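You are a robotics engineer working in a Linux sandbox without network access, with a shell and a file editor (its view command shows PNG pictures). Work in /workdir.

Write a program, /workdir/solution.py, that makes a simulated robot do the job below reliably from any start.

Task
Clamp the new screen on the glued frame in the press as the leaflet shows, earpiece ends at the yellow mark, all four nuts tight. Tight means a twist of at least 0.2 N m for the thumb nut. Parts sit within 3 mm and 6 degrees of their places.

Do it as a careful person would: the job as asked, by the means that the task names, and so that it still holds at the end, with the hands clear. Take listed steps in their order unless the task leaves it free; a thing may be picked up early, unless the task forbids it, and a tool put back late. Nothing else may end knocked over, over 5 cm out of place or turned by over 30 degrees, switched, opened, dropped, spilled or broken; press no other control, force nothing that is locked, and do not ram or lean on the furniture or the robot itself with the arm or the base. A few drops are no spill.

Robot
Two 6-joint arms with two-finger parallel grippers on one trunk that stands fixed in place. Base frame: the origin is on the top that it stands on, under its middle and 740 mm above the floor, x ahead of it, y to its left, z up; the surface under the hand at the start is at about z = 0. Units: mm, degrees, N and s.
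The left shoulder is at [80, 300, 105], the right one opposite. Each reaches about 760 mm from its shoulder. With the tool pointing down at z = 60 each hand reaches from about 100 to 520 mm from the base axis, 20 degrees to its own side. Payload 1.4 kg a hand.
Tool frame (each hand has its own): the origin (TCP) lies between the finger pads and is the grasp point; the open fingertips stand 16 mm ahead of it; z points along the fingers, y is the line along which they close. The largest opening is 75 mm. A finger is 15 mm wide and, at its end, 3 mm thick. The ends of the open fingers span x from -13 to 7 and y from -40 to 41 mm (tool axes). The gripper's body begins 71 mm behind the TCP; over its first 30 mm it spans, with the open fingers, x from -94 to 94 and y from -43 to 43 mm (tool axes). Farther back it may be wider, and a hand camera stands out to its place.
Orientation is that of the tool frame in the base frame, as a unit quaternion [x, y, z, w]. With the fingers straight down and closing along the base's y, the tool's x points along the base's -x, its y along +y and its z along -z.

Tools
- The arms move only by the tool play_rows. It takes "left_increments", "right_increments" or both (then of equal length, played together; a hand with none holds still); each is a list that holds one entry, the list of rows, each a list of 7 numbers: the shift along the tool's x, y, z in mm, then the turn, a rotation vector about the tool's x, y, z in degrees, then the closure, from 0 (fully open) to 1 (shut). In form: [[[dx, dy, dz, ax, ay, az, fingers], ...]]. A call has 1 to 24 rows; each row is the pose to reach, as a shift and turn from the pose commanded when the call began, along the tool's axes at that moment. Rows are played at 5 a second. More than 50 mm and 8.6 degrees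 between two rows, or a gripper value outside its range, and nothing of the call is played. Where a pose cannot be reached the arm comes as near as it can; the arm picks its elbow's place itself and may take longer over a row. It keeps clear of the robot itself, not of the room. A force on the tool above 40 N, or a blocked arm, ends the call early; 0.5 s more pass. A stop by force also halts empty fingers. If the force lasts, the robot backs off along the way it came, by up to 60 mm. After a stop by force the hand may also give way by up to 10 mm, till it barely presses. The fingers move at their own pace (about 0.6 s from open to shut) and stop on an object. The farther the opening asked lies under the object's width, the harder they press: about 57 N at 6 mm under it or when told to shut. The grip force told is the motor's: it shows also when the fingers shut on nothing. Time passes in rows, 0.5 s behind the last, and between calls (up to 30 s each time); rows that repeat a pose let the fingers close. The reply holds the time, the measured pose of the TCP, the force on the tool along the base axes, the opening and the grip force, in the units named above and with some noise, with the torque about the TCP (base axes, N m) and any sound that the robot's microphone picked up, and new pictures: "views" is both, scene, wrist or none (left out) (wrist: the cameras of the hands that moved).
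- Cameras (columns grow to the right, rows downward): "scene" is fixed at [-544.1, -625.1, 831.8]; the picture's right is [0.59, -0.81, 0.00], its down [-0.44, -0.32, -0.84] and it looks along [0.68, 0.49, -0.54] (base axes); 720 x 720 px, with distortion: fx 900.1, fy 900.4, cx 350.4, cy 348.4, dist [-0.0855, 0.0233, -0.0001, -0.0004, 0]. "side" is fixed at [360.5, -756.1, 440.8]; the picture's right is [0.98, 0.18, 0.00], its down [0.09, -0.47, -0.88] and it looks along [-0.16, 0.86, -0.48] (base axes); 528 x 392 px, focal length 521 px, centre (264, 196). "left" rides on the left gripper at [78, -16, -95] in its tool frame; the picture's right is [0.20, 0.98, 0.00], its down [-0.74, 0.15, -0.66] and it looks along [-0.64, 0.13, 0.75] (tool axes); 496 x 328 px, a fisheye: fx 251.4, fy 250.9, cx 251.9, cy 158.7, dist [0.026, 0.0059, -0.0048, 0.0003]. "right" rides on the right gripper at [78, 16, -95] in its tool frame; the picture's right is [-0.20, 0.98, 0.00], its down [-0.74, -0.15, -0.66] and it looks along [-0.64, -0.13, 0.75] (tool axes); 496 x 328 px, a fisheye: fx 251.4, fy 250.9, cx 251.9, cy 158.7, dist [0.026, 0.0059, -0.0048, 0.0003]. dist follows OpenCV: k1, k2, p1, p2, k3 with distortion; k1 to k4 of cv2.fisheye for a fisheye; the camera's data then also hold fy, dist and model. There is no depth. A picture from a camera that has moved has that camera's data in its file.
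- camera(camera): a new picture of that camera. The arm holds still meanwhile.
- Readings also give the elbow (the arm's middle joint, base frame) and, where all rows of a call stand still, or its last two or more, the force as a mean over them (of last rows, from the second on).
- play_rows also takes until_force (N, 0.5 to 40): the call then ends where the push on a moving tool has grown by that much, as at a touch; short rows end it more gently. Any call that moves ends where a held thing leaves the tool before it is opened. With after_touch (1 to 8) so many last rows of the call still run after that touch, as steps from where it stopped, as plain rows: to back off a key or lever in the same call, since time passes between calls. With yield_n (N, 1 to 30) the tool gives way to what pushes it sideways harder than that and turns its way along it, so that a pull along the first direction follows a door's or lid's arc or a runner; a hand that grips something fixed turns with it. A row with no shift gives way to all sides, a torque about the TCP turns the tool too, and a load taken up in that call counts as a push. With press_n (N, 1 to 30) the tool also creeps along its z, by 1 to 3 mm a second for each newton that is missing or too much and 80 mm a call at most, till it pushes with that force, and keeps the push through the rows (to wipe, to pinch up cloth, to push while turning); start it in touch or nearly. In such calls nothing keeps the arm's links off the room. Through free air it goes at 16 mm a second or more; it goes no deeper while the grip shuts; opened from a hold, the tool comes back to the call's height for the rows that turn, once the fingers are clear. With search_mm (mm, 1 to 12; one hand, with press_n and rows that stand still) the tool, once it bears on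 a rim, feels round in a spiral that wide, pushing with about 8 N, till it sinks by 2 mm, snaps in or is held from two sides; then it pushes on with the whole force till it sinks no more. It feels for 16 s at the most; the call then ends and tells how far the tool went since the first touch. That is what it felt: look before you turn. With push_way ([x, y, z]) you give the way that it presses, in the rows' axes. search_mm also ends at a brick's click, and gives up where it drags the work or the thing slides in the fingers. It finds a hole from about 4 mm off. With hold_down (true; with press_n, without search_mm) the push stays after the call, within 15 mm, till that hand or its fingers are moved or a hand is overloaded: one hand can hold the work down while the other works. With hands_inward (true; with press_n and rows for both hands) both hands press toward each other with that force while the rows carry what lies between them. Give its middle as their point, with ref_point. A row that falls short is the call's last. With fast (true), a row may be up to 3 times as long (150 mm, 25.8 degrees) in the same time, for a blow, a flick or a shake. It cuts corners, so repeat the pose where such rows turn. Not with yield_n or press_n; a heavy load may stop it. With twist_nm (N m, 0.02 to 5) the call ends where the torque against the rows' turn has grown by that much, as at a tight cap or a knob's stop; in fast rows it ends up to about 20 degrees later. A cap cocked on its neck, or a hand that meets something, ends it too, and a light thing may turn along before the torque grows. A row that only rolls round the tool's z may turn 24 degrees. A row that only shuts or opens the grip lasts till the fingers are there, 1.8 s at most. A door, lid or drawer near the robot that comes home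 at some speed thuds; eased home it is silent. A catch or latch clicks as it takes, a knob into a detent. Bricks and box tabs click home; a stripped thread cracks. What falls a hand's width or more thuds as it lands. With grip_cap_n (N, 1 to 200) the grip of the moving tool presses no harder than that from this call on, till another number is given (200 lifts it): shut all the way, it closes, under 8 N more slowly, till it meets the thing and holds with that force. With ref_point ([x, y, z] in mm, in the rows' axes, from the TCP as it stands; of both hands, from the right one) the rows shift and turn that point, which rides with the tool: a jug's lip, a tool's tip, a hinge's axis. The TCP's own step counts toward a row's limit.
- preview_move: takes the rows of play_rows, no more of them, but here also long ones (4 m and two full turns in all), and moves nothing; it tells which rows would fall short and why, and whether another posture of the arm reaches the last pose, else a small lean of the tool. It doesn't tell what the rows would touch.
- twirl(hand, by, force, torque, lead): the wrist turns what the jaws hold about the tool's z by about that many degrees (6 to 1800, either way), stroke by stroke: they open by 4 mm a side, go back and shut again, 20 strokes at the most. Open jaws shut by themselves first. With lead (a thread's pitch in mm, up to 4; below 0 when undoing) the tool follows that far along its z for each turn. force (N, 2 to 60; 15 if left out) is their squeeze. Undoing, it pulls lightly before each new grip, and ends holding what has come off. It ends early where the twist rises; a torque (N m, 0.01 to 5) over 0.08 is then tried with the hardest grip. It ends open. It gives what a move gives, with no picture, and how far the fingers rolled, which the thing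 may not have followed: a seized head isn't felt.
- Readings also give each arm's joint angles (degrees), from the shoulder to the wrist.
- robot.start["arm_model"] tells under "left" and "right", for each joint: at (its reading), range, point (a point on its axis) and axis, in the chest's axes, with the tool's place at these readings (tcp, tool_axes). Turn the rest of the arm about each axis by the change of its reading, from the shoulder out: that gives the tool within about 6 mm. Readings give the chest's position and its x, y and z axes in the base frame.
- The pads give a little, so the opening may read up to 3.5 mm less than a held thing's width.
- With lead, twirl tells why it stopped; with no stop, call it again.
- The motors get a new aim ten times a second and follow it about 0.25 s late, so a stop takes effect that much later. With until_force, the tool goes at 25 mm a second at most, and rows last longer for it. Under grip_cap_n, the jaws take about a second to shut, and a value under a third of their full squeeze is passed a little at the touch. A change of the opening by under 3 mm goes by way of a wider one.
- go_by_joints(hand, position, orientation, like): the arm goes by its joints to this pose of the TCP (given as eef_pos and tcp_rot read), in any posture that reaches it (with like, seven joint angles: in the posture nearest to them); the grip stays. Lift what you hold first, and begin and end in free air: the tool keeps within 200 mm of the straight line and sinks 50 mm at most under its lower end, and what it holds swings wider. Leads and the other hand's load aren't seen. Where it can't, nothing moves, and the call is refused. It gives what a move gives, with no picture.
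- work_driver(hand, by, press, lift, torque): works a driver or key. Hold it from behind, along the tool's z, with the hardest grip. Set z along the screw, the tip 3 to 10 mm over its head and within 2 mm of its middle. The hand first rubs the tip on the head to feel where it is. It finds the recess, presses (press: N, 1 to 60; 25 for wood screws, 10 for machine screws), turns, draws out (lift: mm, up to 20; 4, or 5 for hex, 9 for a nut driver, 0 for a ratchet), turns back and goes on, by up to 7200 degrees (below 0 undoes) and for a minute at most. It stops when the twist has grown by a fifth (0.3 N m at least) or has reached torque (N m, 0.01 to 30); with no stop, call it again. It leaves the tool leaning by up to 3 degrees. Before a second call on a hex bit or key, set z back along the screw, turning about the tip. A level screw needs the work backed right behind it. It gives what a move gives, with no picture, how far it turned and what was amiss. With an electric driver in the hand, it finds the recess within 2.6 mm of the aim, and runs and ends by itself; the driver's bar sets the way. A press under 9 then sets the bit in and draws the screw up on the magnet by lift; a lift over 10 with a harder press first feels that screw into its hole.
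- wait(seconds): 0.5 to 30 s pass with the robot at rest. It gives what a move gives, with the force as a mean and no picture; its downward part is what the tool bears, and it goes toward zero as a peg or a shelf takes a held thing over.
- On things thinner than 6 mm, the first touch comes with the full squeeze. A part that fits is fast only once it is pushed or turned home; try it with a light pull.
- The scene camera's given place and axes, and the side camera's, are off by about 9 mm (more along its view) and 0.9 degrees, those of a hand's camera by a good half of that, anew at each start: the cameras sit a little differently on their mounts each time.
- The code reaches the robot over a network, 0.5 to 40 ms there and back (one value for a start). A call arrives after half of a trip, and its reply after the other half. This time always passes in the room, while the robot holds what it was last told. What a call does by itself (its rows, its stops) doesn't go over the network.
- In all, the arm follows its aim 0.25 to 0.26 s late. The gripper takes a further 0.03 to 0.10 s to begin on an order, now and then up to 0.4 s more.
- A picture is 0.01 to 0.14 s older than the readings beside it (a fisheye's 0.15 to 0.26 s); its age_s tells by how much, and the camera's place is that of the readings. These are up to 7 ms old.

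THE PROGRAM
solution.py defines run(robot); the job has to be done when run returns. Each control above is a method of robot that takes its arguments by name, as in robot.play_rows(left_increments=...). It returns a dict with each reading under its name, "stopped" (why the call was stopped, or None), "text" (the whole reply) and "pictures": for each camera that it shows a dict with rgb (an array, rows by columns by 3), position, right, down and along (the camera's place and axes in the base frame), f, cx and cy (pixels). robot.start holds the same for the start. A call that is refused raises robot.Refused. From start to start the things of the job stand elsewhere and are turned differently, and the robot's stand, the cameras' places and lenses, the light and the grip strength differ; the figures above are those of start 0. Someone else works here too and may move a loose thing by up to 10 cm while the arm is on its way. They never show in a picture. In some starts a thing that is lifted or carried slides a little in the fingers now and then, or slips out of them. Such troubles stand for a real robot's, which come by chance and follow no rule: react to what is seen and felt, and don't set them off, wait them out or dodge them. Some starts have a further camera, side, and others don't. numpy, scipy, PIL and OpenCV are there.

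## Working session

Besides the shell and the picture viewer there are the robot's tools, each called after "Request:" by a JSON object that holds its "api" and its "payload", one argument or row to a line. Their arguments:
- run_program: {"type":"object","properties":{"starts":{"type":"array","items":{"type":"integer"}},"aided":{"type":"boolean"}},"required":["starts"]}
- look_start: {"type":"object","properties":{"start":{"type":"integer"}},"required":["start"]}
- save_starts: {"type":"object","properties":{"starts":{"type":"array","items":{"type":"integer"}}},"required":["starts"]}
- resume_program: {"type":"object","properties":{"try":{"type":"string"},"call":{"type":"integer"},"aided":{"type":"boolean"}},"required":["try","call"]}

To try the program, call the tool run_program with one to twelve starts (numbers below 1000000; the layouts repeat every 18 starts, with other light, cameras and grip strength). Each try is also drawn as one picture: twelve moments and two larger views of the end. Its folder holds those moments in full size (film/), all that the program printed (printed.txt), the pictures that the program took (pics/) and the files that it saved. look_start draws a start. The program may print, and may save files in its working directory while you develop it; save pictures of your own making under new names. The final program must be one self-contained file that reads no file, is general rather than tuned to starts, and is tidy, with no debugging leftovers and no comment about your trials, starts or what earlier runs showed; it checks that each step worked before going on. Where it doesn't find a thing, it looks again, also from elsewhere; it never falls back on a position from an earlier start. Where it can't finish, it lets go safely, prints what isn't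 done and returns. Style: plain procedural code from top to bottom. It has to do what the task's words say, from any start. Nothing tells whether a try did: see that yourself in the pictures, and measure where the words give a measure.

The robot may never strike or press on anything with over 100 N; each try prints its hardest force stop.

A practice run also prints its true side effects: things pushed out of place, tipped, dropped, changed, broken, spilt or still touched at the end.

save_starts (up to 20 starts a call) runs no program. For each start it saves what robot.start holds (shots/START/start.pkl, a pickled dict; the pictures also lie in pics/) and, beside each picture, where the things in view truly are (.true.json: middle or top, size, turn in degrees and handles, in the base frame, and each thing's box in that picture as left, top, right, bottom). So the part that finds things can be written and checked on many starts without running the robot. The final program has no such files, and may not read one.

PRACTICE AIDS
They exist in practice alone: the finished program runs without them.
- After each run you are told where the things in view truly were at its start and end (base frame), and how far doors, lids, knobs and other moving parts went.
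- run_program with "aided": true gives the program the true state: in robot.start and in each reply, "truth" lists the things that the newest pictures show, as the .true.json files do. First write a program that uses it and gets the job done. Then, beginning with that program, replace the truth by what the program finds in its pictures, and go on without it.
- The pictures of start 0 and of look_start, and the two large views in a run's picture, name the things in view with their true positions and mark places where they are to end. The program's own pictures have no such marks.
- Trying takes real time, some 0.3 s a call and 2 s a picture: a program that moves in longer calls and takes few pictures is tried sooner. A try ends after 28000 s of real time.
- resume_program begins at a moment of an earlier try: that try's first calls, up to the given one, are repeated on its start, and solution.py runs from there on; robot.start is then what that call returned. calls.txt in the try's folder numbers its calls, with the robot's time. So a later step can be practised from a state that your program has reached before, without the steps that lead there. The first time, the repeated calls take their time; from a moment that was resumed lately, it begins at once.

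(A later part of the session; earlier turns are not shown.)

```bash
cd /workdir && cat src/b_vision.py
```

```text
# ---------------------------------------------------------------- hand cameras

# Edge of a finger as its hand's camera sees it (tool axes, y from the finger's inner face), and the difference
# between the finger nearer to the camera and the farther one.
FINGER_EDGE = np.array([[-51.48, 2.33, -35.28], [-9.16, -0.09, 12.26], [4.97, 0.23, 16.0], [5.13, 2.94, 15.88],
                        [5.37, 7.66, -11.76], [5.26, 24.41, -51.64], [4.15, 25.3, -58.02]])
FINGER_EDGE_SKEW = np.array([[0, -0.17, 0], [1.28, 0, 1.47], [0, 0, 0], [0, 0, 0], [0.21, -0.24, 0],
                             [0.06, -1.22, 2.26], [-0.64, -0.48, 0]])


def pixels(view, points):
    """Where points in the camera's frame lie in its fisheye picture."""
    spread = np.maximum(np.hypot(points[..., 0], points[..., 1]), 1e-9)
    angle = np.arctan2(spread, points[..., 2])
    bent = angle * np.polyval(view.bending, np.minimum(angle ** 2, 2.5))
    return points[..., :2] * (bent / spread)[..., None] * view.focal + view.centre


def rays(view, spots):
    """Directions, in the frame of the press, in which these pixels look."""
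    flat = (np.asarray(spots, float) - view.centre) / view.focal
    bent = np.linalg.norm(flat, axis=-1, keepdims=True)
    angle = bent
    for _ in range(6):
        angle = bent / np.polyval(view.bending, angle ** 2)
    return np.concatenate([unit(flat) * np.sin(angle), np.cos(angle)], -1) @ view.camera[:3, :3].T


def on_level(view, spots, height):
    """Points at this height that show at these pixels."""
    eye, way = view.camera[:3, 3], rays(view, spots)
    return eye + way * (height - eye[2]) / np.minimum(way[..., 2:], -1e-3)


def in_mask(mask, spots):
    column, row = np.round(spots).astype(int).T
    return mask[np.clip(row, 0, mask.shape[0] - 1), np.clip(column, 0, mask.shape[1] - 1)]


def sample_line(corners, step, closed=True):
    """Evenly spaced points along a polygon, and its direction at each."""
    corners = np.vstack([corners, corners[:1]]) if closed else np.asarray(corners)
    sides = np.diff(corners, axis=0)
    ends = np.concatenate([[0], np.cumsum(np.linalg.norm(sides, axis=1))])
    count = max(8, int(ends[-1] / step))
    at = (np.arange(count) + 0.5) * ends[-1] / count
    side = np.searchsorted(ends, at) - 1
    return corners[side] + unit(sides[side]) * (at - ends[side])[:, None], unit(sides[side])


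def finger_edge(arm, side, opening):
    return (FINGER_EDGE + side * arm.side * FINGER_EDGE_SKEW + [0, opening / 2, 0]) * [1, side, 1]


def blank_out(view, mask, polygon, grow):
    """Clear a polygon, given in the camera's frame, from a mask."""
    canvas = mask.view(np.uint8)
    corners = [np.round(pixels(view, sample_line(polygon, 3)[0])).astype(np.int32)]
    cv2.fillPoly(canvas, corners, 0)
    cv2.polylines(canvas, corners, True, 0, 2 * grow + 1)


def make_view(arm, picture):
    """A picture with the camera's pose and masks of where it shows anything (whole) and the room (free)."""
    view = Record(arm=arm, rgb=picture['rgb'].astype(np.float32) * arm.balance, joints=arm.joints, opening=arm.opening,
                  focal=np.array([picture['f'], picture['fy']]), centre=np.array([picture['cx'], picture['cy']]),
                  bending=np.append(np.flip(picture['dist']), 1), camera=true_pose(arm, arm.joints) @ arm.mount,
                  heights=None)
    row, column = np.indices(view.rgb.shape[:2])
    view.whole = np.hypot(column - view.centre[0], row - view.centre[1]) < 1.07 * view.focal[0]
    view.whole[:3] = view.whole[-3:] = view.whole[:, :3] = view.whole[:, -3:] = False
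    view.free = view.whole.copy()
    gripper = [np.array([[5, -65, -62], [5, 65, -62], [5, 65, -110], [5, -65, -110]])]
    for side in (-1, 1):
        edge = finger_edge(arm, side, arm.opening)
        gripper.append(np.vstack([edge, edge[-1] - 16 * UP, edge[0] - 45 * UP]))
    for polygon in gripper:
        blank_out(view, view.free, apply(inverse(arm.mount), polygon), 3)
    return view


# ---------------------------------------------------------------- maps of heights, in cells of 1 mm

MAP_CORNER, MAP_SIZE = np.array([-540, -800]), (960, 1500)


def raise_map(heights, points, top=None):
    """Enter a convex body in a map."""
    hull = cv2.convexHull(np.round((points[:, :2] - MAP_CORNER)[:, ::-1] * 16).astype(np.int32))
    column, row, width, height = cv2.boundingRect(np.clip(hull // 16, 0, np.flip(MAP_SIZE) - 2))
    window = heights[row:row + height + 1, column:column + width + 1]
    layer = np.zeros_like(window)
    cv2.fillConvexPoly(layer, hull - [16 * column, 16 * row], float(points[:, 2].max() if top is None else top), shift=4)
    np.maximum(window, layer, out=window)


def height_at(heights, points):
    cell = np.clip(np.round(points[..., :2] - MAP_CORNER).astype(int), 0, np.array(MAP_SIZE) - 1)
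    return heights[cell[..., 0], cell[..., 1]]


def widened(heights, margin):
    reach = np.arange(-int(margin), int(margin) + 1)
    return cv2.dilate(heights, (np.hypot(reach, reach[:, None]) <= margin).astype(np.uint8))


def hidden(view, points):
    """Which of these points lie, for a view, behind what its map of heights holds."""
    if view.heights is None:
        return np.zeros(len(points), bool)
    along = points[:, None] + unit(view.camera[:3, 3] - points)[:, None] * np.geomspace(4, 130, 70)[:, None]
    return np.any(along[..., 2] < height_at(view.heights, along) - 0.5, 1)


# ---------------------------------------------------------------- fitting shapes to edges

def ring(radius, height, centre=(0, 0), count=36):
    angle = np.arange(count) * 2 * np.pi / count
    return np.stack([centre[0] + radius * np.cos(angle), centre[1] + radius * np.sin(angle), height + 0 * angle], 1)


def lathe(*profile, centre=(0, 0)):
    """Points of a convex body of revolution, from pairs of radius and height."""
    return np.vstack([ring(radius, height, centre) for radius, height in profile])


def oblong(half_x, half_y, height, centre=(0, 0), rounding=0.0):
    """Corners of a level rectangle, counterclockwise."""
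    angle = (np.arange(4)[:, None] + np.linspace(0, 1, 7 if rounding else 1)).ravel() * np.pi / 2
    corner = np.repeat([[1, 1], [-1, 1], [-1, -1], [1, -1]], len(angle) // 4, 0) * [half_x - rounding, half_y - rounding]
    flat = centre + corner + rounding * np.stack([np.cos(angle), np.sin(angle)], 1)
    return np.column_stack([flat, np.full(len(flat), height)])


def slab(half_x, half_y, bottom, top, centre=(0, 0), rounding=0.0):
    return np.vstack([oblong(half_x, half_y, height, centre, rounding) for height in (bottom, top)])


def outline(points, eye):
    """Those points of a convex body that form its outline, counterclockwise as seen from the eye."""
    sight = points - eye
    ahead = -UP if np.all(unit(sight)[:, 2] < -0.05) else unit(unit(sight).mean(0))
    across = unit(np.cross(ahead, np.eye(3)[np.argmin(np.abs(ahead))]))
    flat = sight @ np.stack([across, np.cross(across, ahead)], 1) / np.maximum(sight @ ahead, 1e-3)[:, None]
    return points[cv2.convexHull((1000 * flat).astype(np.float32), returnPoints=False)[:, 0]]


def find_edges(view, spots, normals, reach, cue):
    """Along each normal, the offset and strength of the best edge where the cue is high within and low without."""
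    offsets = np.arange(-reach - 3, reach + 3.1, 0.5)
    tangents = normals[:, ::-1] * [1, -1]
    profile = sum(cv2.remap(view.rgb, ((spots + aside * tangents)[:, None] + offsets[:, None] * normals[:, None])
                            .astype(np.float32), None, cv2.INTER_LINEAR, borderMode=cv2.BORDER_REPLICATE)
                  for aside in (-0.8, 0, 0.8)) / 3
    likeness = cue(profile)
    change = np.linalg.norm(profile[:, 7:-3] - profile[:, 3:-7], axis=2)
    drop = np.clip(likeness[:, :-10] - likeness[:, 10:], 0, 1)[:, 1:-1]
    before, middle, after = change[:, :-2], change[:, 1:-1], change[:, 2:]
    strength = np.where((middle >= before) & (middle >= after), middle * drop, 0)
    offsets = offsets[6:-6]
    best = np.arange(len(spots)), np.argmax(np.sqrt(strength) * (1 - 0.4 * np.abs(offsets) / reach), 1)
    fraction = (before[best] - after[best]) / np.minimum(before[best] - 2 * middle[best] + after[best], -1e-6)
    return offsets[best[1]] + 0.25 * np.clip(fraction, -1, 1), strength[best]


def fit_pose(guess, spread, views, to_camera, edges, reaches, slack=0.05, whole=False):
    """Move a pose until a model's edges lie on those in the pictures.

    spread says how far off the guess may be along and about its own axes, slack by how many pixels each picture.
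    to_camera(view, poses) gives the transforms from the model to the camera; edges(view, transform) lists the model's
    edges as (points, directions, cue, which are not hidden). With whole, edges count also where the fingers show.
    The result holds the pose and how many of the points in sight match.
    """
    pose = guess
    nudge = np.array([1e-3] * 3 + [1e-5] * 3)
    nudges = twist(np.vstack([0 * nudge, np.diag(nudge)]))
    # Unknowns: the step of the pose, how far outward all edges seem to lie, and the shift of each picture.
    firmness = np.diag(np.concatenate([spread, [0.25], [slack] * 2 * len(views)]) ** -2.0)
    step = np.zeros(len(firmness))
    for reach in reaches:
        slopes, gaps, sighted = [np.zeros((0, len(step)))], [np.zeros(0)], 0
        for view, column in zip(views, range(7, len(step), 2)):
            transforms, moved = to_camera(view, pose @ nudges), step[column:column + 2]
            mask = view.whole if whole else view.free
            for points, directions, cue, clear in edges(view, transforms[0]):
                spots = pixels(view, apply(transforms, points))
                normals = unit(pixels(view, apply(transforms[0], points + 0.2 * directions)) - spots[0])[:, ::-1] * [-1, 1]
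                shown = in_mask(mask, spots[0]) & clear
                if not shown.any():
                    continue
                spots, normals = spots[:, shown] + moved, normals[shown]
                gap, strength = find_edges(view, spots[0], normals, reach, cue)
                found = (strength > 4) & in_mask(mask, spots[0] + gap[:, None] * normals)
                slope = np.zeros((len(gap), len(step)))
                slope[:, :6] = ((spots[1:] - spots[0]) * normals).sum(2).T / nudge
                slope[:, 6], slope[:, column:column + 2] = 1, normals
                slopes.append(slope[found])
                gaps.append((gap + normals @ moved)[found])
                sighted += len(gap)
        slope, gap = np.vstack(slopes), np.concatenate(gaps)
        drift, step[:6] = np.append(step_between(guess, pose), 0 * step[6:]), 0
        for _ in range(6):
            weight = 2 / (1 + ((slope @ step - gap) / max(reach / 5, 0.5)) ** 2) / max(1, reach / 3) ** 2
            step = np.linalg.solve(slope.T * weight @ slope + firmness, slope.T * weight @ gap - firmness @ drift)
        pose = pose @ twist(step[:6])
    misses = slope @ step - gap
    matched = int(np.sum(np.abs(misses) < 0.9))
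    return Record(pose=pose, sighted=sighted, matched=matched, share=matched / max(sighted, 12), bias=step[6],
                  score=np.exp(-2 * misses ** 2).sum() / max(sighted, 12), certainty=(slope.T * weight @ slope)[:6, :6])


# ---------------------------------------------------------------- colours

def ramp(value, low, high):
    return np.clip((value - low) / (high - low), 0, 1)


def bright(rgb):
    return rgb.mean(-1) / 30


def dark(rgb):
    return -bright(rgb)


def shares(rgb):
    """The three colours as shares of the strongest one, and that one's strength."""
    strength = rgb.max(-1)
    return (*np.moveaxis(rgb, -1, 0) / (strength + 4), strength)


def yellow(rgb):
    red, green, blue, _ = shares(rgb)
    return ramp(np.minimum(red, 1.2 * green) - blue, 0.33, 0.58) * ramp(green, 0.55, 0.7)


def crimson(rgb):
    red, green, blue, strength = shares(rgb)
    not_orange = np.maximum(ramp(blue / (green + 0.05), 0.4, 0.6), ramp(-green, -0.33, -0.25))
    return ramp(red - green, 0.15, 0.5) * not_orange * ramp(strength, 15, 35)


def ruddy(rgb):
    """Crimson also where the shade makes it black."""
    return crimson(rgb) - rgb[..., 1] / 50


def orange(rgb):
    red, green, blue, strength = shares(rgb)
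    return ramp(red - green, 0.2, 0.38) * ramp(-blue / (green + 0.05), -0.7, -0.45) * ramp(strength, 15, 35)


def brassy(rgb):
    red, green, blue, strength = shares(rgb)
    matt = ramp(1 - blue / (green + 0.02), 0.33, 0.55) * ramp(green, 0.55, 0.68) * ramp(red, 0.6, 0.75)
    gleaming = ramp(green - blue, 0.1, 0.25) * ramp(green, 0.88, 0.94) * ramp(red, 0.8, 0.9) * ramp(strength, 130, 170)
    return np.maximum(matt * ramp(strength, 15, 30), gleaming)


def azure(rgb):
    red, _, blue, strength = shares(rgb)
    return ramp(blue - red, 0.2, 0.48) * ramp(rgb[..., 2] / (rgb[..., 1] + 4), 1.1, 1.35) * ramp(strength, 15, 35)


def grassy(rgb):
    red, green, blue, strength = shares(rgb)
    return ramp(green - np.maximum(red, blue), 0.16, 0.3) * ramp(strength, 15, 35)


def white(rgb):
    return ramp(rgb.min(-1), 75, 140) * ramp(rgb[..., 2] / (rgb.max(-1) + 1), 0.68, 0.86)


def pale(rgb):
    """White also in the shade."""
    return ramp(rgb.min(-1), 45, 100) * ramp(rgb.min(-1) / (rgb.max(-1) + 1), 0.62, 0.8)


def paler(rgb):
    return rgb.min(-1) / 25


# ---------------------------------------------------------------- the station

MAT_TOP, RAIL_TOP, PRESS_TOP, STUD_TOP = 8.0, 15.0, 24.0, 77.0
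MAT, PRESS, MARK = slab(135, 380, 0, MAT_TOP), oblong(68, 100, PRESS_TOP), oblong(30, 7, PRESS_TOP, (0, 89))
RACK = oblong(13, 117, 20, (15, -245))
HOLES = [(35.5, 52), (35.5, -52), (0, 68.5), (0, -68.5), (-35.5, 52), (-35.5, -52)]
STUDS = [(52, 38), (-52, -38), (52, -38), (-52, 38)]


def station_edges(view, transform):
    eye = inverse(transform)[:3, 3]
    holes = [sample_line(ring(3, PRESS_TOP, hole), 3) for hole in HOLES]
    edges = [(*sample_line(PRESS, 6), bright), (*sample_line(MARK, 3), yellow), (*sample_line(RACK, 12), white),
             (*sample_line(outline(MAT, eye), 12), dark), (*map(np.vstack, zip(*holes)), dark)]
    return [(points, directions, cue, ~hidden(view, points)) for points, directions, cue in edges]


def fit_station(view, tool, spread, reaches):
    """The pose of the TCP at which the press, its mark and its mat lie as the picture shows them."""
    return fit_pose(tool, np.repeat([spread, spread / 300], 3), [view], lambda v, poses: inverse(poses @ v.arm.mount),
                    station_edges, reaches)


def blobs(likeness, least):
    """Pixel coordinates of each connected patch that has at least so many pixels."""
    count, labels, stats, _ = cv2.connectedComponentsWithStats((likeness > 0.5).astype(np.uint8))
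    return [np.argwhere(labels == k)[:, ::-1] for k in range(1, count) if stats[k, cv2.CC_STAT_AREA] >= least]


def spot_press(view):
    """Try each patch that could be the yellow mark; gives pairs of a fit and the robot's base as seen from the press."""
    found = []
    for patch in blobs(yellow(view.rgb) * view.free, 40):
        middle, sides, angle = cv2.minAreaRect(on_level(view, patch, PRESS_TOP)[:, :2].astype(np.float32))
        if 42 < max(sides) < 85 and 7 < min(sides) < 26:
            for heading in angle + 90 * (sides[1] > sides[0]) + np.array([0, 180]):
                base = inverse(shift(*middle, 0) @ turn('z', np.radians(heading)) @ shift(0, -89, 0))
                found.append((fit_station(view, base @ view.camera @ inverse(view.arm.mount), 30, (14, 12, 9, 6, 4, 3, 2)),
                              base @ view.arm.base))
    return found


def calibrate_mount(arm, views):
    """Find where the camera sits on its gripper from the fingers' edges against the wall."""
    def edges(view, transform):
        lines = [sample_line(finger_edge(arm, side, view.opening)[::side], 3, closed=False) for side in (-1, 1)]
        return [(points[2:-2], -directions[2:-2], dark, True) for points, directions in lines]

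    return fit_pose(arm.mount, [5, 5, 5, 0.006, 0.006, 0.006], views, lambda view, poses: inverse(poses), edges,
                    (20, 14, 10, 6, 4, 3, 2, 2), whole=True)


def new_arm(name, side):
    skew = turn('z', np.radians(-11.69 * side))
    mount = shift(-2, 0, 0) @ skew @ shift(79.5, 0, -95.3) @ turn('y', np.radians(-41)) @ turn('z', np.pi / 2)
    return Record(name=name, side=side, mount=mount, held=None, balance=np.ones(3, np.float32), base=np.eye(4),
                  error=0 * ERROR_SPREAD, sights=[], shunned=[], sighted=np.zeros(6), missed=np.zeros(6),
                  joints=None, command=None, droop=np.zeros(6), opening=75.0, closure=0.0, force=np.zeros(3), torque=np.zeros(3))


def add_sight(arm, joints, fit):
    """Learn from a fitted pose of the TCP, in each direction as much as its picture tells."""
    doubt = inverse(fit.certainty / 10 + 1e-6 * np.eye(6)) + np.diag(np.repeat([0.7, 0.003], 3) ** 2)
    arm.sights.append((joints, fit.pose, np.linalg.cholesky(inverse(doubt))))
    learn_arm_error(arm)
    arm.sighted, arm.missed = joints, step_between(modelled_pose(arm, joints, arm.error), fit.pose)


def take_bearings(view, spread=3.0, reaches=(6, 4, 3, 2), least=25):
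    """Correct the camera's pose in a view, and the arm's error model, by what the view shows of the station."""
    arm = view.arm
    fit = fit_station(view, modelled_pose(arm, view.joints, arm.error), spread, reaches)
    good = fit.matched >= least and fit.share > 0.55
    if good:
        add_sight(arm, view.joints, fit)
    view.camera = true_pose(arm, view.joints) @ arm.mount
    view.fit = fit  #D
    return good


def calibrate_arm(arm, views):
    """Find the press in a round of views, then the arm's errors and the camera's colour cast. False if it is not seen."""
    found = [(fit, base, view) for view in views for fit, base in spot_press(view) if fit.matched > 120]
    if not found:
        return False
    fit, arm.base, first = max(found, key=lambda entry: entry[0].matched)
    add_sight(arm, first.joints, fit)
    for least in (110, 60, 25):
        before = len(arm.sights)
        for view in sorted(views, key=lambda view: np.linalg.norm(view.joints - first.joints)):
            take_bearings(view, least / 8, (14, 10, 8, 6, 4, 3, 2) if least > 25 else (8, 6, 4, 3, 2), least)
        if len(arm.sights) > before:
            del arm.sights[:before]
    mat = np.stack(np.meshgrid(np.arange(-120, 121, 15), np.arange(-360, 361, 15), MAT_TOP), -1).reshape(-1, 3)
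    colours = []
    for view in views:
        spots = pixels(view, apply(inverse(view.camera), mat))
        column, row = np.round(spots[in_mask(view.free, spots)]).astype(int).T
        colours.append(view.rgb[row, column])
    colours = np.vstack(colours)
    colours = colours[colours.max(1) < np.percentile(colours.max(1), 60)]
    arm.balance = (np.array([58, 60, 66]) / np.median(colours, 0)).astype(np.float32)
    for view in views:
        view.rgb *= arm.balance
    return True
```

```bash
cd /workdir && cat src/d_parts.py
```

```text
# ---------------------------------------------------------------- the parts
# A part's frame lies in the middle of its coloured body, z up, y along its length toward the earpiece end.
# body: its convex hull; solid: that with its stem; foot: the height of its frame over what it stands on; bores: its
# holes, as radius and centre; cue, edge: its colour and the cue for its outline; marks: what it looks like from
# above, as colour, points and weight.

def patch(half_x, half_y, height, centre=(0, 0)):
    grid = np.meshgrid(np.arange(-half_x, half_x + 0.1, 2), np.arange(-half_y, half_y + 0.1, 2), height)
    return np.stack(grid, -1).reshape(-1, 3) + [*centre, 0]


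def round_kind(name, cue, body, bore, stem=(0, 0), edge=None):
    radius, _, half = body.max(0)
    marks = [(cue, np.vstack([ring(share * radius, half) for share in (0.6, 0.8)]), 1),
             (cue, np.vstack([ring(radius + gap, 0) for gap in (6, 9)]), -1)]
    return Record(name=name, cue=cue, edge=edge or cue, body=body, solid=np.vstack([body, ring(stem[0], -half - stem[1])]),
                  marks=marks, half=half, foot=half + stem[1], width=2 * radius, length=2 * radius, round=True,
                  symmetric=True, bores=[(bore, (0, 0))] if bore else [])


def long_kind(name, cue, width, length, height, rounding, marks=(), bores=()):
    def rim(gap):
        return sample_line(oblong(width / 2 + gap, length / 2 + gap, height / 2, rounding=rounding), 2)[0]

    body = slab(width / 2, length / 2, -height / 2, height / 2, rounding=rounding)
    own = [(cue, rim(-1.2), 0.6), *marks] if marks else [(cue, patch(width / 2 - 2, length / 2 - 2, height / 2), 1)]
    return Record(name=name, cue=cue, edge=cue, body=body, solid=body, marks=own + [(cue, np.vstack([rim(8), rim(12)]), -1)],
                  half=height / 2, foot=height / 2, width=width, length=length, round=False, symmetric=not marks, bores=bores)


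PEG = round_kind('stop peg', crimson, lathe((6, -12), (6, 5), (3, 12)), None, stem=(2.8, 10), edge=ruddy)
PAD = long_kind('bed pad', grassy, 58, 124, 6, 8)
FRAME = long_kind('glued frame', white, 58, 124, 7, 8, [(orange, patch(5, 5, 1, (0, -48)), 0.6)])
SCREEN = long_kind('new screen', white, 58, 124, 4, 8, [
    (white, np.vstack([patch(22, 0, 2, (0, y)) for y in (49.5, 59)]), 0.5), (white, patch(20, 0, 2, (0, -49.5)), -0.4),
    (orange, patch(4, 52, 2), -4)])
PLATE = long_kind('pressure plate', orange, 58, 124, 12, 8)
BAR = long_kind('clamp bar', azure, 18, 128, 10, 1, bores=[(3.8, (0, 52)), (3.8, (0, -52))])
SPACER = round_kind('spacer', white, lathe((8, -4.5), (8, 4.5)), 3.4, edge=paler)
NUT = round_kind('thumb nut', brassy, lathe((13, -4), (13, 4)), 3.2, stem=(7, 6))
KINDS = [PEG, PAD, FRAME, SCREEN, PLATE, BAR, SPACER, NUT]   # in the order of the leaflet

PEG.goals = [shift(x, y, PRESS_TOP + PEG.half) for x, y in HOLES]
PAD.goals, FRAME.goals, SCREEN.goals, PLATE.goals = ([shift(0, 0, height)] for height in (27, 33.5, 37, 45))
BAR.goals = [shift(0, y, 56) @ turn('z', np.pi / 2) for y in (38, -38)]
SPACER.goals = [shift(x, y, 65.5) for x, y in STUDS]
NUT.goals = [shift(x, y, 80) for x, y in STUDS]

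# What is known of the table: the leaflet's pose, and as records of kind and pose the loose parts, those in the press
# and those that a closer look did not bear out.
TABLE = Record(leaflet=shift(152, 0, 0) @ turn('y', np.radians(30)), loose=[], placed=[], mistaken=[])
LEAFLET = np.array([[0, 210, 320], [0, 210, 0], [0, -210, 0], [0, -210, 320.0]])


def solid(part):
    return apply(part.pose, part.kind.solid)


def enter_part(heights, part):
    """Enter a part in a map; a long one in slices, since it may lean."""
    kind = part.kind
    if kind.round or part.pose[2, 2] > 0.999:
        raise_map(heights, solid(part))
    else:
        for x in np.linspace(-1, 1, 4) * kind.width * 3 / 8:
            for y in np.linspace(-1, 1, 8) * kind.length * 7 / 16:
                raise_map(heights, apply(part.pose, slab(kind.width / 8, kind.length / 16, -kind.half, kind.half, (x, y))))


def floor_map(without=None):
    """Heights of all that a part can lie on."""
    heights = np.zeros(MAP_SIZE, np.float32)
    for body in [MAT, PRESS, RACK, oblong(125, 4, RAIL_TOP, (0, 170)), oblong(125, 4, RAIL_TOP, (0, 240))]:
        raise_map(heights, body)
    for part in TABLE.placed:
        if part is not without:
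            enter_part(heights, part)
    return heights


def table_map(without=None):
    """Heights of the station and of all parts but one."""
    heights = floor_map(without)
    for stud in STUDS:
        raise_map(heights, ring(3, STUD_TOP, stud))
    for part in TABLE.loose:
        if part is not without:
            enter_part(heights, part)
    return heights


def part_edges(kind, view, transform):
    """The outline and the bores of a part, for fit_pose."""
    eye = inverse(transform)[:3, 3]
    step = np.linalg.norm(eye) / view.focal[0]
    edges = [(*sample_line(outline(kind.body, eye), step * (1.5 if kind.round else 3)), kind.edge)]
    face = np.sign(eye[2])
    if abs(eye[2]) > 0.3 * np.linalg.norm(eye) and step < 0.87:
        edges += [(*sample_line(ring(radius, face * kind.half, centre)[::int(face)], 1.0), dark) for radius, centre in kind.bores]
    return [(points, directions, cue, ~hidden(view, apply(view.camera @ transform, points))) for points, directions, cue in edges]


def mean_colour(cue, points, view):
    """How strongly the points that a view shows have a colour: the sum and their number."""
    spots = pixels(view, apply(inverse(view.camera), points))
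    column, row = np.round(spots[in_mask(view.free, spots) & ~hidden(view, points)]).astype(int).T
    return cue(view.rgb[row, column]).sum(), len(row)


def colour_match(kind, pose, views):
    """How well the colours in the views fit a part at this pose, from about 0 to 1."""
    def mean(cue, points_for):
        total, count = np.sum([mean_colour(cue, apply(pose, points_for(view)), view) for view in views], 0)
        return total / max(count, 6)

    def drawn_in(view):
        points, _ = sample_line(outline(kind.body, (inverse(pose) @ view.camera)[:3, 3]), 2)
        return points * (1 - 2.5 / np.abs(kind.body).max(0))

    def stem(view):
        return ring(0.7, -16, count=6 * int((inverse(pose) @ view.camera)[2, 3] < -16))

    if kind is PEG:   # its stem is not red, which tells the way it points when it lies
        return mean(crimson, drawn_in) - mean(crimson, stem)
    if kind is SPACER:
        return (mean(white, drawn_in) + mean(pale, drawn_in)) / 2
    if kind.symmetric:
        return mean(kind.cue, drawn_in)
    return sum(weight * mean(cue, lambda view: points) for cue, points, weight in kind.marks)


def views_of(point, views, most):
    """The nearest views that show this point."""
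    seen = []
    for view in views:
        local = apply(inverse(view.camera), point + np.vstack([np.eye(3), -np.eye(3)]) * 6)
        seen.append((np.linalg.norm(local[0]) / (in_mask(view.free, pixels(view, local)).mean() + 1e-6), len(seen)))
    return [views[k] for distance, k in sorted(seen)[:most] if distance < min(600, 1.7 * min(seen)[0])]


def resting_poses(kind, place, heading, floor):
    """Ways in which a part may lie at a place, as (pose, spread for the fit, head start in the score)."""
    under = patch(kind.width / 2, kind.length / 2, 0)
    under = apply(turn('z', heading), under[np.linalg.norm(under, axis=1) < (kind.width / 2 + 4 if kind.round else 999)])
    heights = height_at(floor, under[:, :2] + place)
    levels = set(heights[np.linalg.norm(under, axis=1) < 7].tolist()) if kind.round else {heights.max()}
    ways = [(shift(*place, level + kind.foot) @ turn('z', heading), [8, 8, 1.2, 0.01, 0.01, 0.15], 0.08) for level in levels]
    for level in levels if kind.round else []:
        for angle in np.arange(4 if kind is SPACER else 8) * np.pi / 4:
            lean = turn('z', angle) @ turn('y', np.radians(45 if kind is NUT else 90))
            pose = shift(*place, level - apply(lean, kind.solid)[:, 2].min()) @ lean
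            ways.append((pose, [8, 8, 1.2, 0.01, 0.03 if kind is PEG else 0.015, 0.5], 0))
    if kind not in (PEG, NUT) and np.ptp(heights) > 3:
        # Over a step it may lean: the lowest plane that clears the floor under it, for a few middles of weight.
        angle, rise = (a.ravel() for a in np.meshgrid(np.arange(48) * np.pi / 24, np.tan(np.radians(np.arange(2, 46, 2)))))
        slopes = np.stack([np.cos(angle), np.sin(angle)], 1) * rise[:, None]
        lifts = (heights - slopes @ under[:, :2].T).max(1)
        for k in {np.argmin(lifts + slopes @ middle[:2]) for middle in ring(4, 0, count=4)}:
            lean = turn('z', angle[k]) @ turn('y', -np.arctan(rise[k])) @ turn('z', heading - angle[k])
            if rise[k] > 0.05:
                ways.append((shift(*place, lifts[k] + kind.foot) @ lean,
                             [5, 5, 2, 0.2, 0.2, 0.1] if kind.round else [8, 8, 2, 0.03, 0.08, 0.15], 0.02))
    if not kind.symmetric:
        ways += [(pose @ turn('z', np.pi), spread, bonus) for pose, spread, bonus in ways]
    return ways


def fit_part(kind, pose, spread, views, reaches):
    """Fit a part to views; spread is along and about level axes that have the part's heading."""
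    frame = shift(pose[:3, 3]) @ turn('z', heading_of(pose))
    lean = inverse(frame) @ pose

    def edges(view, transform):
        return [(apply(lean, points), directions @ lean[:3, :3].T, cue, clear)
                for points, directions, cue, clear in part_edges(kind, view, transform @ lean)]

    fit = fit_pose(frame, spread, views, lambda view, poses: inverse(view.camera) @ poses, edges, reaches,
                   0.8 if len(views) > 1 else 0.05)
    fit.kind, fit.pose = kind, fit.pose @ lean
    fit.colour = colour_match(kind, fit.pose, views)
    return fit


def along_sight(point, height, view):
    """A point moved to another height along the line on which a view sees it."""
    sight = point - view.camera[:3, 3]
    return np.append((point + sight * (height - point[2]) / min(sight[2], -0.6 * np.linalg.norm(sight)))[:2], height)


def best_fit(kind, point, heading, views, floor, reaches=(7, 5, 3, 2)):
    """The part as it lies where its middle seems to be at this point, or None."""
    def attempt(pose, spread, bonus):
        fit = fit_part(kind, pose, spread, views, reaches)
        fit.merit, fit.spread = fit.score + 0.3 * fit.colour + bonus, spread
        if abs(fit.pose[2, 2]) > 0.997 and abs(fit.pose[2, 3] - pose[2, 3]) < 3:
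            fit.pose = shift(along_sight(fit.pose[:3, 3], pose[2, 3], views[0])) @ turn('z', heading_of(fit.pose))
        return fit

    views = views_of(point, views, 3)
    if not views:
        return None
    ways = resting_poses(kind, point[:2], heading, floor)
    for pose, _, _ in ways if kind.round else []:
        pose[:3, 3] = along_sight(point, pose[2, 3], views[0])
    fit = max((attempt(*way) for way in ways), key=lambda fit: fit.merit)
    if kind is PEG and abs(fit.pose[2, 2]) < 0.5:   # it may lie the other way round
        ends = [attempt(fit.pose @ shift(0, 0, slip) @ turn('y', np.pi), fit.spread, 0) for slip in (-6, 0, 6)]
        fit = max([fit] + ends, key=lambda fit: fit.merit)
    return fit


def top_view(views, cues, lift, floor, grid):
    """How strongly each colour shows, over all views, at a given height above each cell of a grid."""
    points = np.dstack([grid, height_at(floor, grid) + lift]).astype(np.float32)
    totals, weights = {cue: np.zeros(grid.shape[:2], np.float32) for cue in cues}, 1e-3
    for view in views:
        local = points @ view.camera[:3, :3] - view.camera[:3, 3] @ view.camera[:3, :3]
        spots = pixels(view, local).astype(np.float32)
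        mask = view.free.copy()
        blank_out(view, mask, apply(inverse(view.camera) @ TABLE.leaflet, LEAFLET), 2)
        weight = cv2.remap(mask.astype(np.float32), spots, None, cv2.INTER_NEAREST) * ramp(-np.linalg.norm(local, axis=2), -600, -200) ** 2
        for cue in cues:
            totals[cue] += weight * cv2.remap(cue(view.rgb).astype(np.float32), spots, None, cv2.INTER_LINEAR)
        weights = weights + weight
    return {cue: (total / weights).astype(np.float32) for cue, total in totals.items()}


def likely_places(kind, colours, grid, cell):
    """Places and headings where the top view looks like this kind of part, the best first."""
    headings = np.radians(np.arange(0, 1 if kind.round else 180 if kind.symmetric else 360, 6))
    half = int((kind.length / 2 + 24) / cell)
    scores = []
    for heading in headings:
        stencils = {cue: np.zeros((2 * half + 1, 2 * half + 1), np.float32) for cue, _, _ in kind.marks}
        for cue, points, weight in kind.marks:
            cells = np.round(apply(turn('z', heading), points)[:, :2] / cell).astype(int) + half
            np.add.at(stencils[cue], tuple(cells.T), weight / len(points))
        scores.append(sum(cv2.filter2D(colours[cue], -1, stencil, borderType=cv2.BORDER_CONSTANT)
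                          for cue, stencil in stencils.items()))
    best, chosen, places = np.max(scores, 0), np.argmax(scores, 0), []
    while best.max() > 0.25 and len(places) < (12 if kind.round else 4 if kind.symmetric else 8):
        spot = np.unravel_index(np.argmax(best), best.shape)
        places.append((grid[spot], headings[chosen[spot]], float(best[spot])))
        across = apply(turn('z', -places[-1][1]), np.dstack([grid - grid[spot], 0 * best]))
        best[(np.abs(across[..., 0]) < 0.8 * kind.width + 8) & (np.abs(across[..., 1]) < 0.8 * kind.length + 8)] = 0
    return places


def overlaps(part, other):
    """Whether the middle of a part lies in another, seen from above."""
    hull = cv2.convexHull(solid(other)[:, :2].astype(np.float32))
    return cv2.pointPolygonTest(hull, part.pose[:2, 3].tolist(), True) > -4


def free_goals(kind):
    """The places in the press that still lack a part of this kind."""
    return [goal for goal in kind.goals if not any(part.pose is goal for part in TABLE.placed)]


def find_parts(views):
    """List anew the loose parts that the views show."""
    cell, floor, found, kinds, TABLE.loose = 3.0, floor_map(), [], [kind for kind in KINDS if free_goals(kind)], []
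    grid = np.stack(np.meshgrid(np.arange(-430, 330, cell), np.arange(-650, 590, cell), indexing='ij'), -1)
    colours = top_view(views, {mark[0] for kind in kinds if kind is not PEG for mark in kind.marks}, 10, floor, grid)
    if PEG in kinds:
        colours.update(top_view(views, [crimson], 17, floor, grid))
    for kind in kinds:
        for place, heading, likeness in likely_places(kind, colours, grid, cell):
            fit = best_fit(kind, np.append(place, height_at(floor, place) + (17 if kind is PEG else 10)), heading, views, floor)
            if fit and fit.score > 0.45 and fit.colour > 0.45:
                fit.merit += 0.5 * min(likeness, 0.9) + (0 if kind.round else 0.3)
                fit.merit -= 0.3 * sum(other.kind is kind and overlaps(fit, other) for other in TABLE.mistaken)
                found.append(fit)
    for part in sorted(found, key=lambda fit: -fit.merit):
        known = sum(other.kind is part.kind for other in TABLE.loose)
        rivals = TABLE.loose + [other for other in TABLE.placed if other.kind is part.kind]
        if known < len(free_goals(part.kind)) and not any(overlaps(part, other) for other in rivals):
            TABLE.loose.append(part)


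def find_leaflet(views):
    def edges(view, transform):
        return [(*sample_line(LEAFLET, 12, closed=False), white, True)]

    fit = fit_pose(TABLE.leaflet, [10, 15, 3, 0.02, 0.05, 0.05], views, lambda view, poses: inverse(view.camera) @ poses,
                   edges, (14, 10, 6, 4, 3), 1.0)
    TABLE.leaflet = fit.pose
    return fit
```

```bash
cd /workdir && cat src/e_planning.py; sed -n 1,20p src/c_motion.py
```

```text
# ---------------------------------------------------------------- room for the gripper

# A finger at depths along the tool's z: its back edge (x) and its thickness. Its front face is at x = 5.5.
FINGER_DEPTH = np.array([-62, -51, -47, -38, -21, -12, 0, 16.0])
FINGER_BACK = np.array([-98, -98, -80, -60, -40, -31, -20, -6.0])
FINGER_THICKNESS = np.array([26, 24.5, 22, 18, 11, 7.7, 5.7, 3.0])
MARGINS = (1.5, 4, 8)
HOVER = 45.0


def gripper_points(opening, arm):
    """Points on the gripper, its camera and its wrist, in tool axes."""
    points = []
    for depth in (16, 12, 7, 1, -5, -12, -19, -26, -33, -40, -46, -51, -62):
        back, thick = np.interp(depth, FINGER_DEPTH, FINGER_BACK), np.interp(depth, FINGER_DEPTH, FINGER_THICKNESS)
        for x in np.linspace(back, 5.5, int((5.5 - back) / 7) + 2):
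            across = np.linspace(0, thick, int(thick / 7) + 2) if x in (back, 5.5) else (0, thick)
            points += [(x, side * (opening / 2 + y), depth) for y in across for side in (-1, 1)]
    points += [(x, y, z) for x in np.linspace(-98, 5, 9) for y in np.linspace(-56, 56, 9) for z in (-64, -100)]
    camera = apply(arm.mount, np.stack(np.meshgrid(*[[-13, 0, 13]] * 3), -1).reshape(-1, 3))
    stalk = np.linspace(arm.mount[:3, 3] + [0, 0, 2], [-15, 0, -108], 12)
    wrist = np.vstack([ring(radius, depth, (-44, 0), 12) for radius, depth in ((35, -125), (60, -150), (70, -200))])
    return np.vstack([points, camera, stalk, wrist])


def foot_of(arm):
    return twist(arm.error[10:16]) @ arm.base @ shift(60, 300 * arm.side, 0)


def obstacle_maps(without=None):
    """Heights of all that stands in the way but one part, widened by each of the margins."""
    heights = table_map(without)
    for rise in range(0, 320, 8):
        edge = apply(TABLE.leaflet, [[-4, -212, rise], [-4, 212, rise]])
        raise_map(heights, np.vstack([edge, edge + [150, 0, 0]]), edge[0, 2] + 7)
    for arm in ARMS:
        raise_map(heights, apply(foot_of(arm), ring(32, 140)))
        raise_map(heights, apply(foot_of(arm), ring(62, 400, (-105, -300 * arm.side))))
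    return [widened(heights, margin) for margin in MARGINS]


def crowding(poses, points, maps):
    """0 where the points have room all round, more where they have less, infinite where they would touch."""
    placed = apply(poses, points)
    remoteness = ramp(np.linalg.norm(points - [0, 0, 10], axis=1), 15, 90)
    cost = np.zeros(len(poses))
    for heights, margin, price in zip(maps, MARGINS, (np.inf, 2.0, 0.7)):
        cost[np.any(placed[..., 2] < height_at(heights, placed) + 2 * margin * remoteness, axis=1)] += price
    return cost


def elbow_room(arm, joints):
    """How much nearer the robot would let the gripper come to the arm's own column and upper arm."""
    balls = np.array([[-6, 53, -65, 64], [87, -19, -135, 62], [-12, -35, -59, 80], [5, 41, -23, 54]]) * [1, arm.side, 1, 1]
    placed = apply(turn('z', -joints[:, 0]) @ shift(-80, -300 * arm.side, -105) @ forward(arm, joints), balls[:, :3])
    upper_arm = turn('y', joints[:, 1])[:, None, :3, 2]
    to_arm = placed - np.clip((placed * upper_arm).sum(2, keepdims=True), 0, UPPER_ARM) * upper_arm
    to_column = placed - [-44, 0, 0] - np.minimum(placed[..., 2:], 11) * UP
    return (np.minimum(np.linalg.norm(to_arm, axis=2), np.linalg.norm(to_column, axis=2) - 29) - balls[:, 3]).min(1)


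def pose_costs(arm, poses, opening, maps, rise):
    """How awkward it is for an arm to come straight down by rise to each of these poses; infinite where it cannot."""
    joints, above, points = joints_for(arm, poses), joints_for(arm, shift(rise * UP) @ poses), gripper_points(opening, arm)
    room = np.minimum(joint_room(joints), joint_room(above) + 1)
    elbow = np.minimum(elbow_room(arm, joints), elbow_room(arm, above))
    cost = np.where((room > 1.5) & (elbow > -12), 4 * ramp(-room, -10, -1) ** 2, np.inf)
    cost += np.interp(elbow, (-12, 0, 6, 15), (20, 6, 2, 0))
    cost += ramp(np.linalg.norm(poses[:, :2, 3] - foot_of(arm)[:2, 3], axis=1), 350, 650) * 1.5
    for posture, price in arm.shunned:
        cost[np.abs(joints - posture).max(1) < np.radians(5.5)] += price
    usable = np.isfinite(cost)
    cost[usable] += crowding(poses[usable], points, maps)
    usable = np.isfinite(cost)
    sight = apply(poses[usable], np.linspace([[8, y, 8] for y in (-6, 0, 6)], [arm.mount[:3, 3]] * 3, 35).reshape(-1, 3))
    cost[usable] += 1.5 * np.any(sight[..., 2] < height_at(maps[0], sight), 1)
    return cost


# ---------------------------------------------------------------- choosing a grasp

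FINGER_FACE = np.array([(x, 0, z) for z in np.arange(16, -12, -1.0)
                        for x in np.arange(5.5, np.interp(z, FINGER_DEPTH, FINGER_BACK), -1.0)])
TILTS = (-34, -27, -20, -10, 0, 7, 14, 21, 28, 35, 40, 44, 48, 51)
TIP_HEIGHT = {PEG: 4.0, PAD: 1.0, FRAME: 0.5, SCREEN: -1.0, NUT: -1.0}   # of the fingertips over a part's underside, if not 2 mm
ENTRY = {PEG: 10, PAD: 24, FRAME: 18, SCREEN: 13, PLATE: 9, BAR: 26, SPACER: 16, NUT: 7}   # way from first touch to seat
HELD_BIAS = shift(0.8, 0, 0)   # a held part lies that much nearer to the camera than its outline suggests


def pinch(yaw, tilt, half, tip):
    """Tool pose, from a body's middle, with the fingertips at a height over its underside and the pads centred on it."""
    face = apply(pointing(yaw, tilt), FINGER_FACE)
    lowest = face[:, 2].min()
    middle = face[face[:, 2] < lowest + min(2 * half - tip, 12)].mean(0)
    return shift(-middle[0], -middle[1], tip - half - lowest) @ pointing(yaw, tilt)


def turns_of(kind):
    """The turns about its z that leave a part looking the same."""
    return turn('z', np.radians(np.arange(0, 360, 10 if kind.round else 180 if kind.symmetric else 360)))


def upright(kind, pose):
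    """The same pose, described with the part's z up where its two faces are alike."""
    return pose @ turn('y', np.pi) if pose[2, 2] < 0 and kind in (SPACER, BAR) else pose


def grasps(part):
    """Ways to take a part, as (its possible poses, the tool's pose in the part's frame, a price, whether it is square).

    A grasp that is not square to the part is only good for bringing it to a spare place.
    """
    kind, pose, ways = part.kind, upright(part.kind, part.pose), []
    if pose[2, 2] > 0.5:
        poses = pose @ turns_of(kind)
        offsets = (0,) if kind.round else (0, -8, 8, -16, 16, -24, 24) if kind is BAR else (0, -7, 7, -14, 14)
        rolls = (0,) if kind.round or pose[2, 2] > 0.998 else (0, -5, 5, -10, 10)
        for yaw, tilt, lift in product((0,) if kind.round else (90,) if kind.symmetric else (90, -90), TILTS, (0, 1.5, 3.5)):
            tip = TIP_HEIGHT.get(kind, 2.0) + lift
            grasp = pinch(yaw, tilt, kind.half, tip)
            ways += [(poses, turn('y', np.radians(roll)) @ shift(0, offset, 0) @ grasp,
                      ((tilt - 8) / 25) ** 2 + (offset / 18) ** 2 + 0.7 * lift + abs(roll) / 5, roll == 0)
                     for offset, roll in product(offsets, rolls)
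                     if tip + kind.width / 2 * np.radians(abs(roll)) < 2 * kind.half - 2.5]
        return ways
    # A round part on its side: the fingers close across it and lean along its axis.
    heading = np.degrees(np.arctan2(pose[1, 2], pose[0, 2]))
    level = shift(pose[:3, 3]) @ turn('z', np.radians(heading)) @ turn('y', np.arccos(pose[2, 2]))
    holds = [(0, 0), (0, 4.5)] if kind is PEG else [(0, 0), (np.pi, 0)]   # which face is its top, and how near to that it is held
    for (face, up), yaw, tilt, skew in product(holds, (0, 180), TILTS, (0, -18, 18, -36, 36)):
        lying = level @ turn('y', face) @ turn('z', np.radians(yaw))
        tool = shift(pose[:3, 3] + up * pose[:3, 2]) @ pinch(heading + yaw + skew, tilt, kind.width / 2, 1.5)
        ways.append((lying[None], inverse(lying) @ tool, 1 + abs(skew) / 9 + up / 10, skew == 0))
    return ways


def squared(kind, pose):
    """How a part that lay at this pose in the tool's frame lies once the jaws have lined it up."""
    across = pose[:3, :3].T @ [0, 1, 0]
    aim = unit(across * ([1, 1, 0] if kind.round else [1, 0, 0]))
    lined_up = pose @ twist([0, 0, 0, *np.cross(aim, across)])
    return shift(0, -lined_up[1, 3], 0) @ lined_up


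def seat_costs(arm, kind, seats, grasp, maps):
    return pose_costs(arm, shift(1.5 * UP) @ seats @ grasp, kind.width + 7, maps, ENTRY[kind] + 16)


def best_seat(arm, kind, grasp, maps):
    """The cheapest place in the press for a part in this grasp, as (cost, goal, the part's pose there)."""
    goals = free_goals(kind)
    seats = np.array(goals)[:, None] @ turns_of(kind)
    costs = seat_costs(arm, kind, seats.reshape(-1, 4, 4), grasp, maps).reshape(len(goals), -1)
    if kind is NUT:   # it has to be turned clockwise from there
        costs = costs + sum(0.2 * np.isinf(np.roll(costs, steps, 1)) for steps in range(1, 16))
    best = np.unravel_index(np.argmin(costs), costs.shape)
    return costs[best], goals[best[0]], seats[best]


def open_width(kind):
    return min(75.0, kind.width + 20)


def cheapest(plans):
    return min((plan for plan in plans if plan and np.isfinite(plan.cost)), key=lambda plan: plan.cost, default=None)


def plan_pick(part, arms, maps, onward, direct):
    """The cheapest way to take a part, or None; onward(arm, grasp) is the cost of bringing it where it is to go."""
    ways, plans, best = [way for way in grasps(part) if way[3] or not direct], [], None
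    tools = np.vstack([poses @ grasp for poses, grasp, _, _ in ways])
    for arm in arms:
        detours = np.minimum(np.abs(joints_for(arm, shift(HOVER * UP) @ tools) - arm.joints).max(1), 0.4)
        costs = (pose_costs(arm, tools, open_width(part.kind), maps, 20) + 2 * detours).reshape(len(ways), -1)
        plans += [Record(arm=arm, part=part, pose=poses[np.argmin(cost)], grasp=grasp, direct=direct, cost=price + 0.7 * cost.min())
                  for (poses, grasp, price, _), cost in zip(ways, costs) if np.isfinite(cost.min())]
    for plan in sorted(plans, key=lambda plan: plan.cost):
        if best and plan.cost >= best.cost:
            break
        plan.cost += onward(plan.arm, inverse(squared(part.kind, inverse(plan.grasp))))
        best = cheapest([best, plan])
    return best


def plan_direct(part, arms, maps):
    return plan_pick(part, arms, maps, lambda arm, grasp: best_seat(arm, part.kind, grasp, maps)[0], True)


def spare_places(kind, maps):
    """Poses in which a part would lie with room around it, each with the cost of taking it on to the press."""
    grid = np.stack(np.meshgrid(np.arange(-240, 121, 10), np.arange(-330, 331, 10)), -1).reshape(-1, 2)
    clearance = sum(cv2.distanceTransform((maps[0] == level).astype(np.uint8), cv2.DIST_L2, 5) for level in (0, MAT_TOP))
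    attitudes = [turn('z', heading) for heading in np.radians([0] if kind.round else [0, 45, 90, 135])]
    if kind is PEG:
        attitudes += [turn('z', heading) @ turn('y', np.pi / 2) for heading in np.radians([135, 180, 225])]
    places = []
    for attitude in attitudes:
        spine = apply(attitude, np.outer(np.linspace(-0.5, 0.5, 12), [0, kind.length - kind.width, 0]))[:, :2]
        room = height_at(clearance, grid[:, None] + spine).min(1) - kind.width / 2
        merit = np.where(room > 16, np.minimum(room, 45) - 0.1 * np.linalg.norm(grid - [-120, 0], axis=1), -np.inf)
        for _ in range(8 if len(attitudes) == 1 else 4):
            if np.isfinite(merit.max()):
                spot = grid[np.argmax(merit)]
                merit[np.linalg.norm(grid - spot, axis=1) < 80] = -np.inf
                pose = shift(*spot, height_at(maps[0], spot) - apply(attitude, kind.solid)[:, 2].min()) @ attitude
                onward = plan_direct(Record(kind=kind, pose=pose), ARMS, maps)
                places += [(pose, onward.cost)] if onward else []
    return places


def best_rest(arm, kind, grasp, maps, places):
    """The cheapest spare place for a part in this grasp, as (cost, the part's pose there).

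    A spacer or nut may be let go leaning, since it then drops onto its foot.
    """
    poses, prices = [], []
    for lean in (0, -15, 15, -30, 30, -42, 42) if kind is SPACER else (0, -10, 10) if kind is NUT else (0,):
        leaning = twist([0, 0, 0, *np.radians(lean) * grasp[:3, 1]])
        leaning = shift(0, 0, -apply(leaning, kind.solid)[:, 2].min() - kind.foot) @ leaning
        for pose, onward in places:
            poses += list(pose @ (turns_of(kind) if kind.round else turn('z', np.array([0, np.pi]))) @ leaning)
            prices += [onward + abs(lean) / 15] * (len(poses) - len(prices))
    if not poses:
        return np.inf, None
    cost = prices + 0.7 * pose_costs(arm, np.array(poses) @ grasp, kind.width + 12, maps, 20)
    return cost.min(), poses[np.argmin(cost)]


def plan_move(part, arms):
    """Take a part straight to the press or, where that is awkward, first to a spare place. None if neither can be done."""
    maps = obstacle_maps(part)
    direct = plan_direct(part, arms, maps)
    worth = 10 if part.kind is PEG else 4   # a peg that is set down may topple or roll
    if direct and direct.cost < worth + 3.5:
        return direct
    places = spare_places(part.kind, maps)
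    relay = plan_pick(part, arms, maps, lambda arm, grasp: worth + best_rest(arm, part.kind, grasp, maps, places)[0], False)
    return cheapest([direct, relay])


# ---------------------------------------------------------------- moving

ARMS = [new_arm('left', 1), new_arm('right', -1)]


def take_readings(reply):
    for arm in ARMS:
        pose = shift(reply[arm.name + '_eef_pos'])
        pose[:3, :3] = Rotation.from_quat(reply[arm.name + '_tcp_rot']).as_matrix()
        arm.joints = backward(arm, pose)
        arm.opening = reply[arm.name + '_gripper_width']
        arm.force = np.array(reply[arm.name + '_ft_force'], float)
        arm.torque = np.array(reply[arm.name + '_ft_torque'], float)
    arm.time = reply['t']  #D
    return reply


def restart_rows(robot, arm, joints):
```

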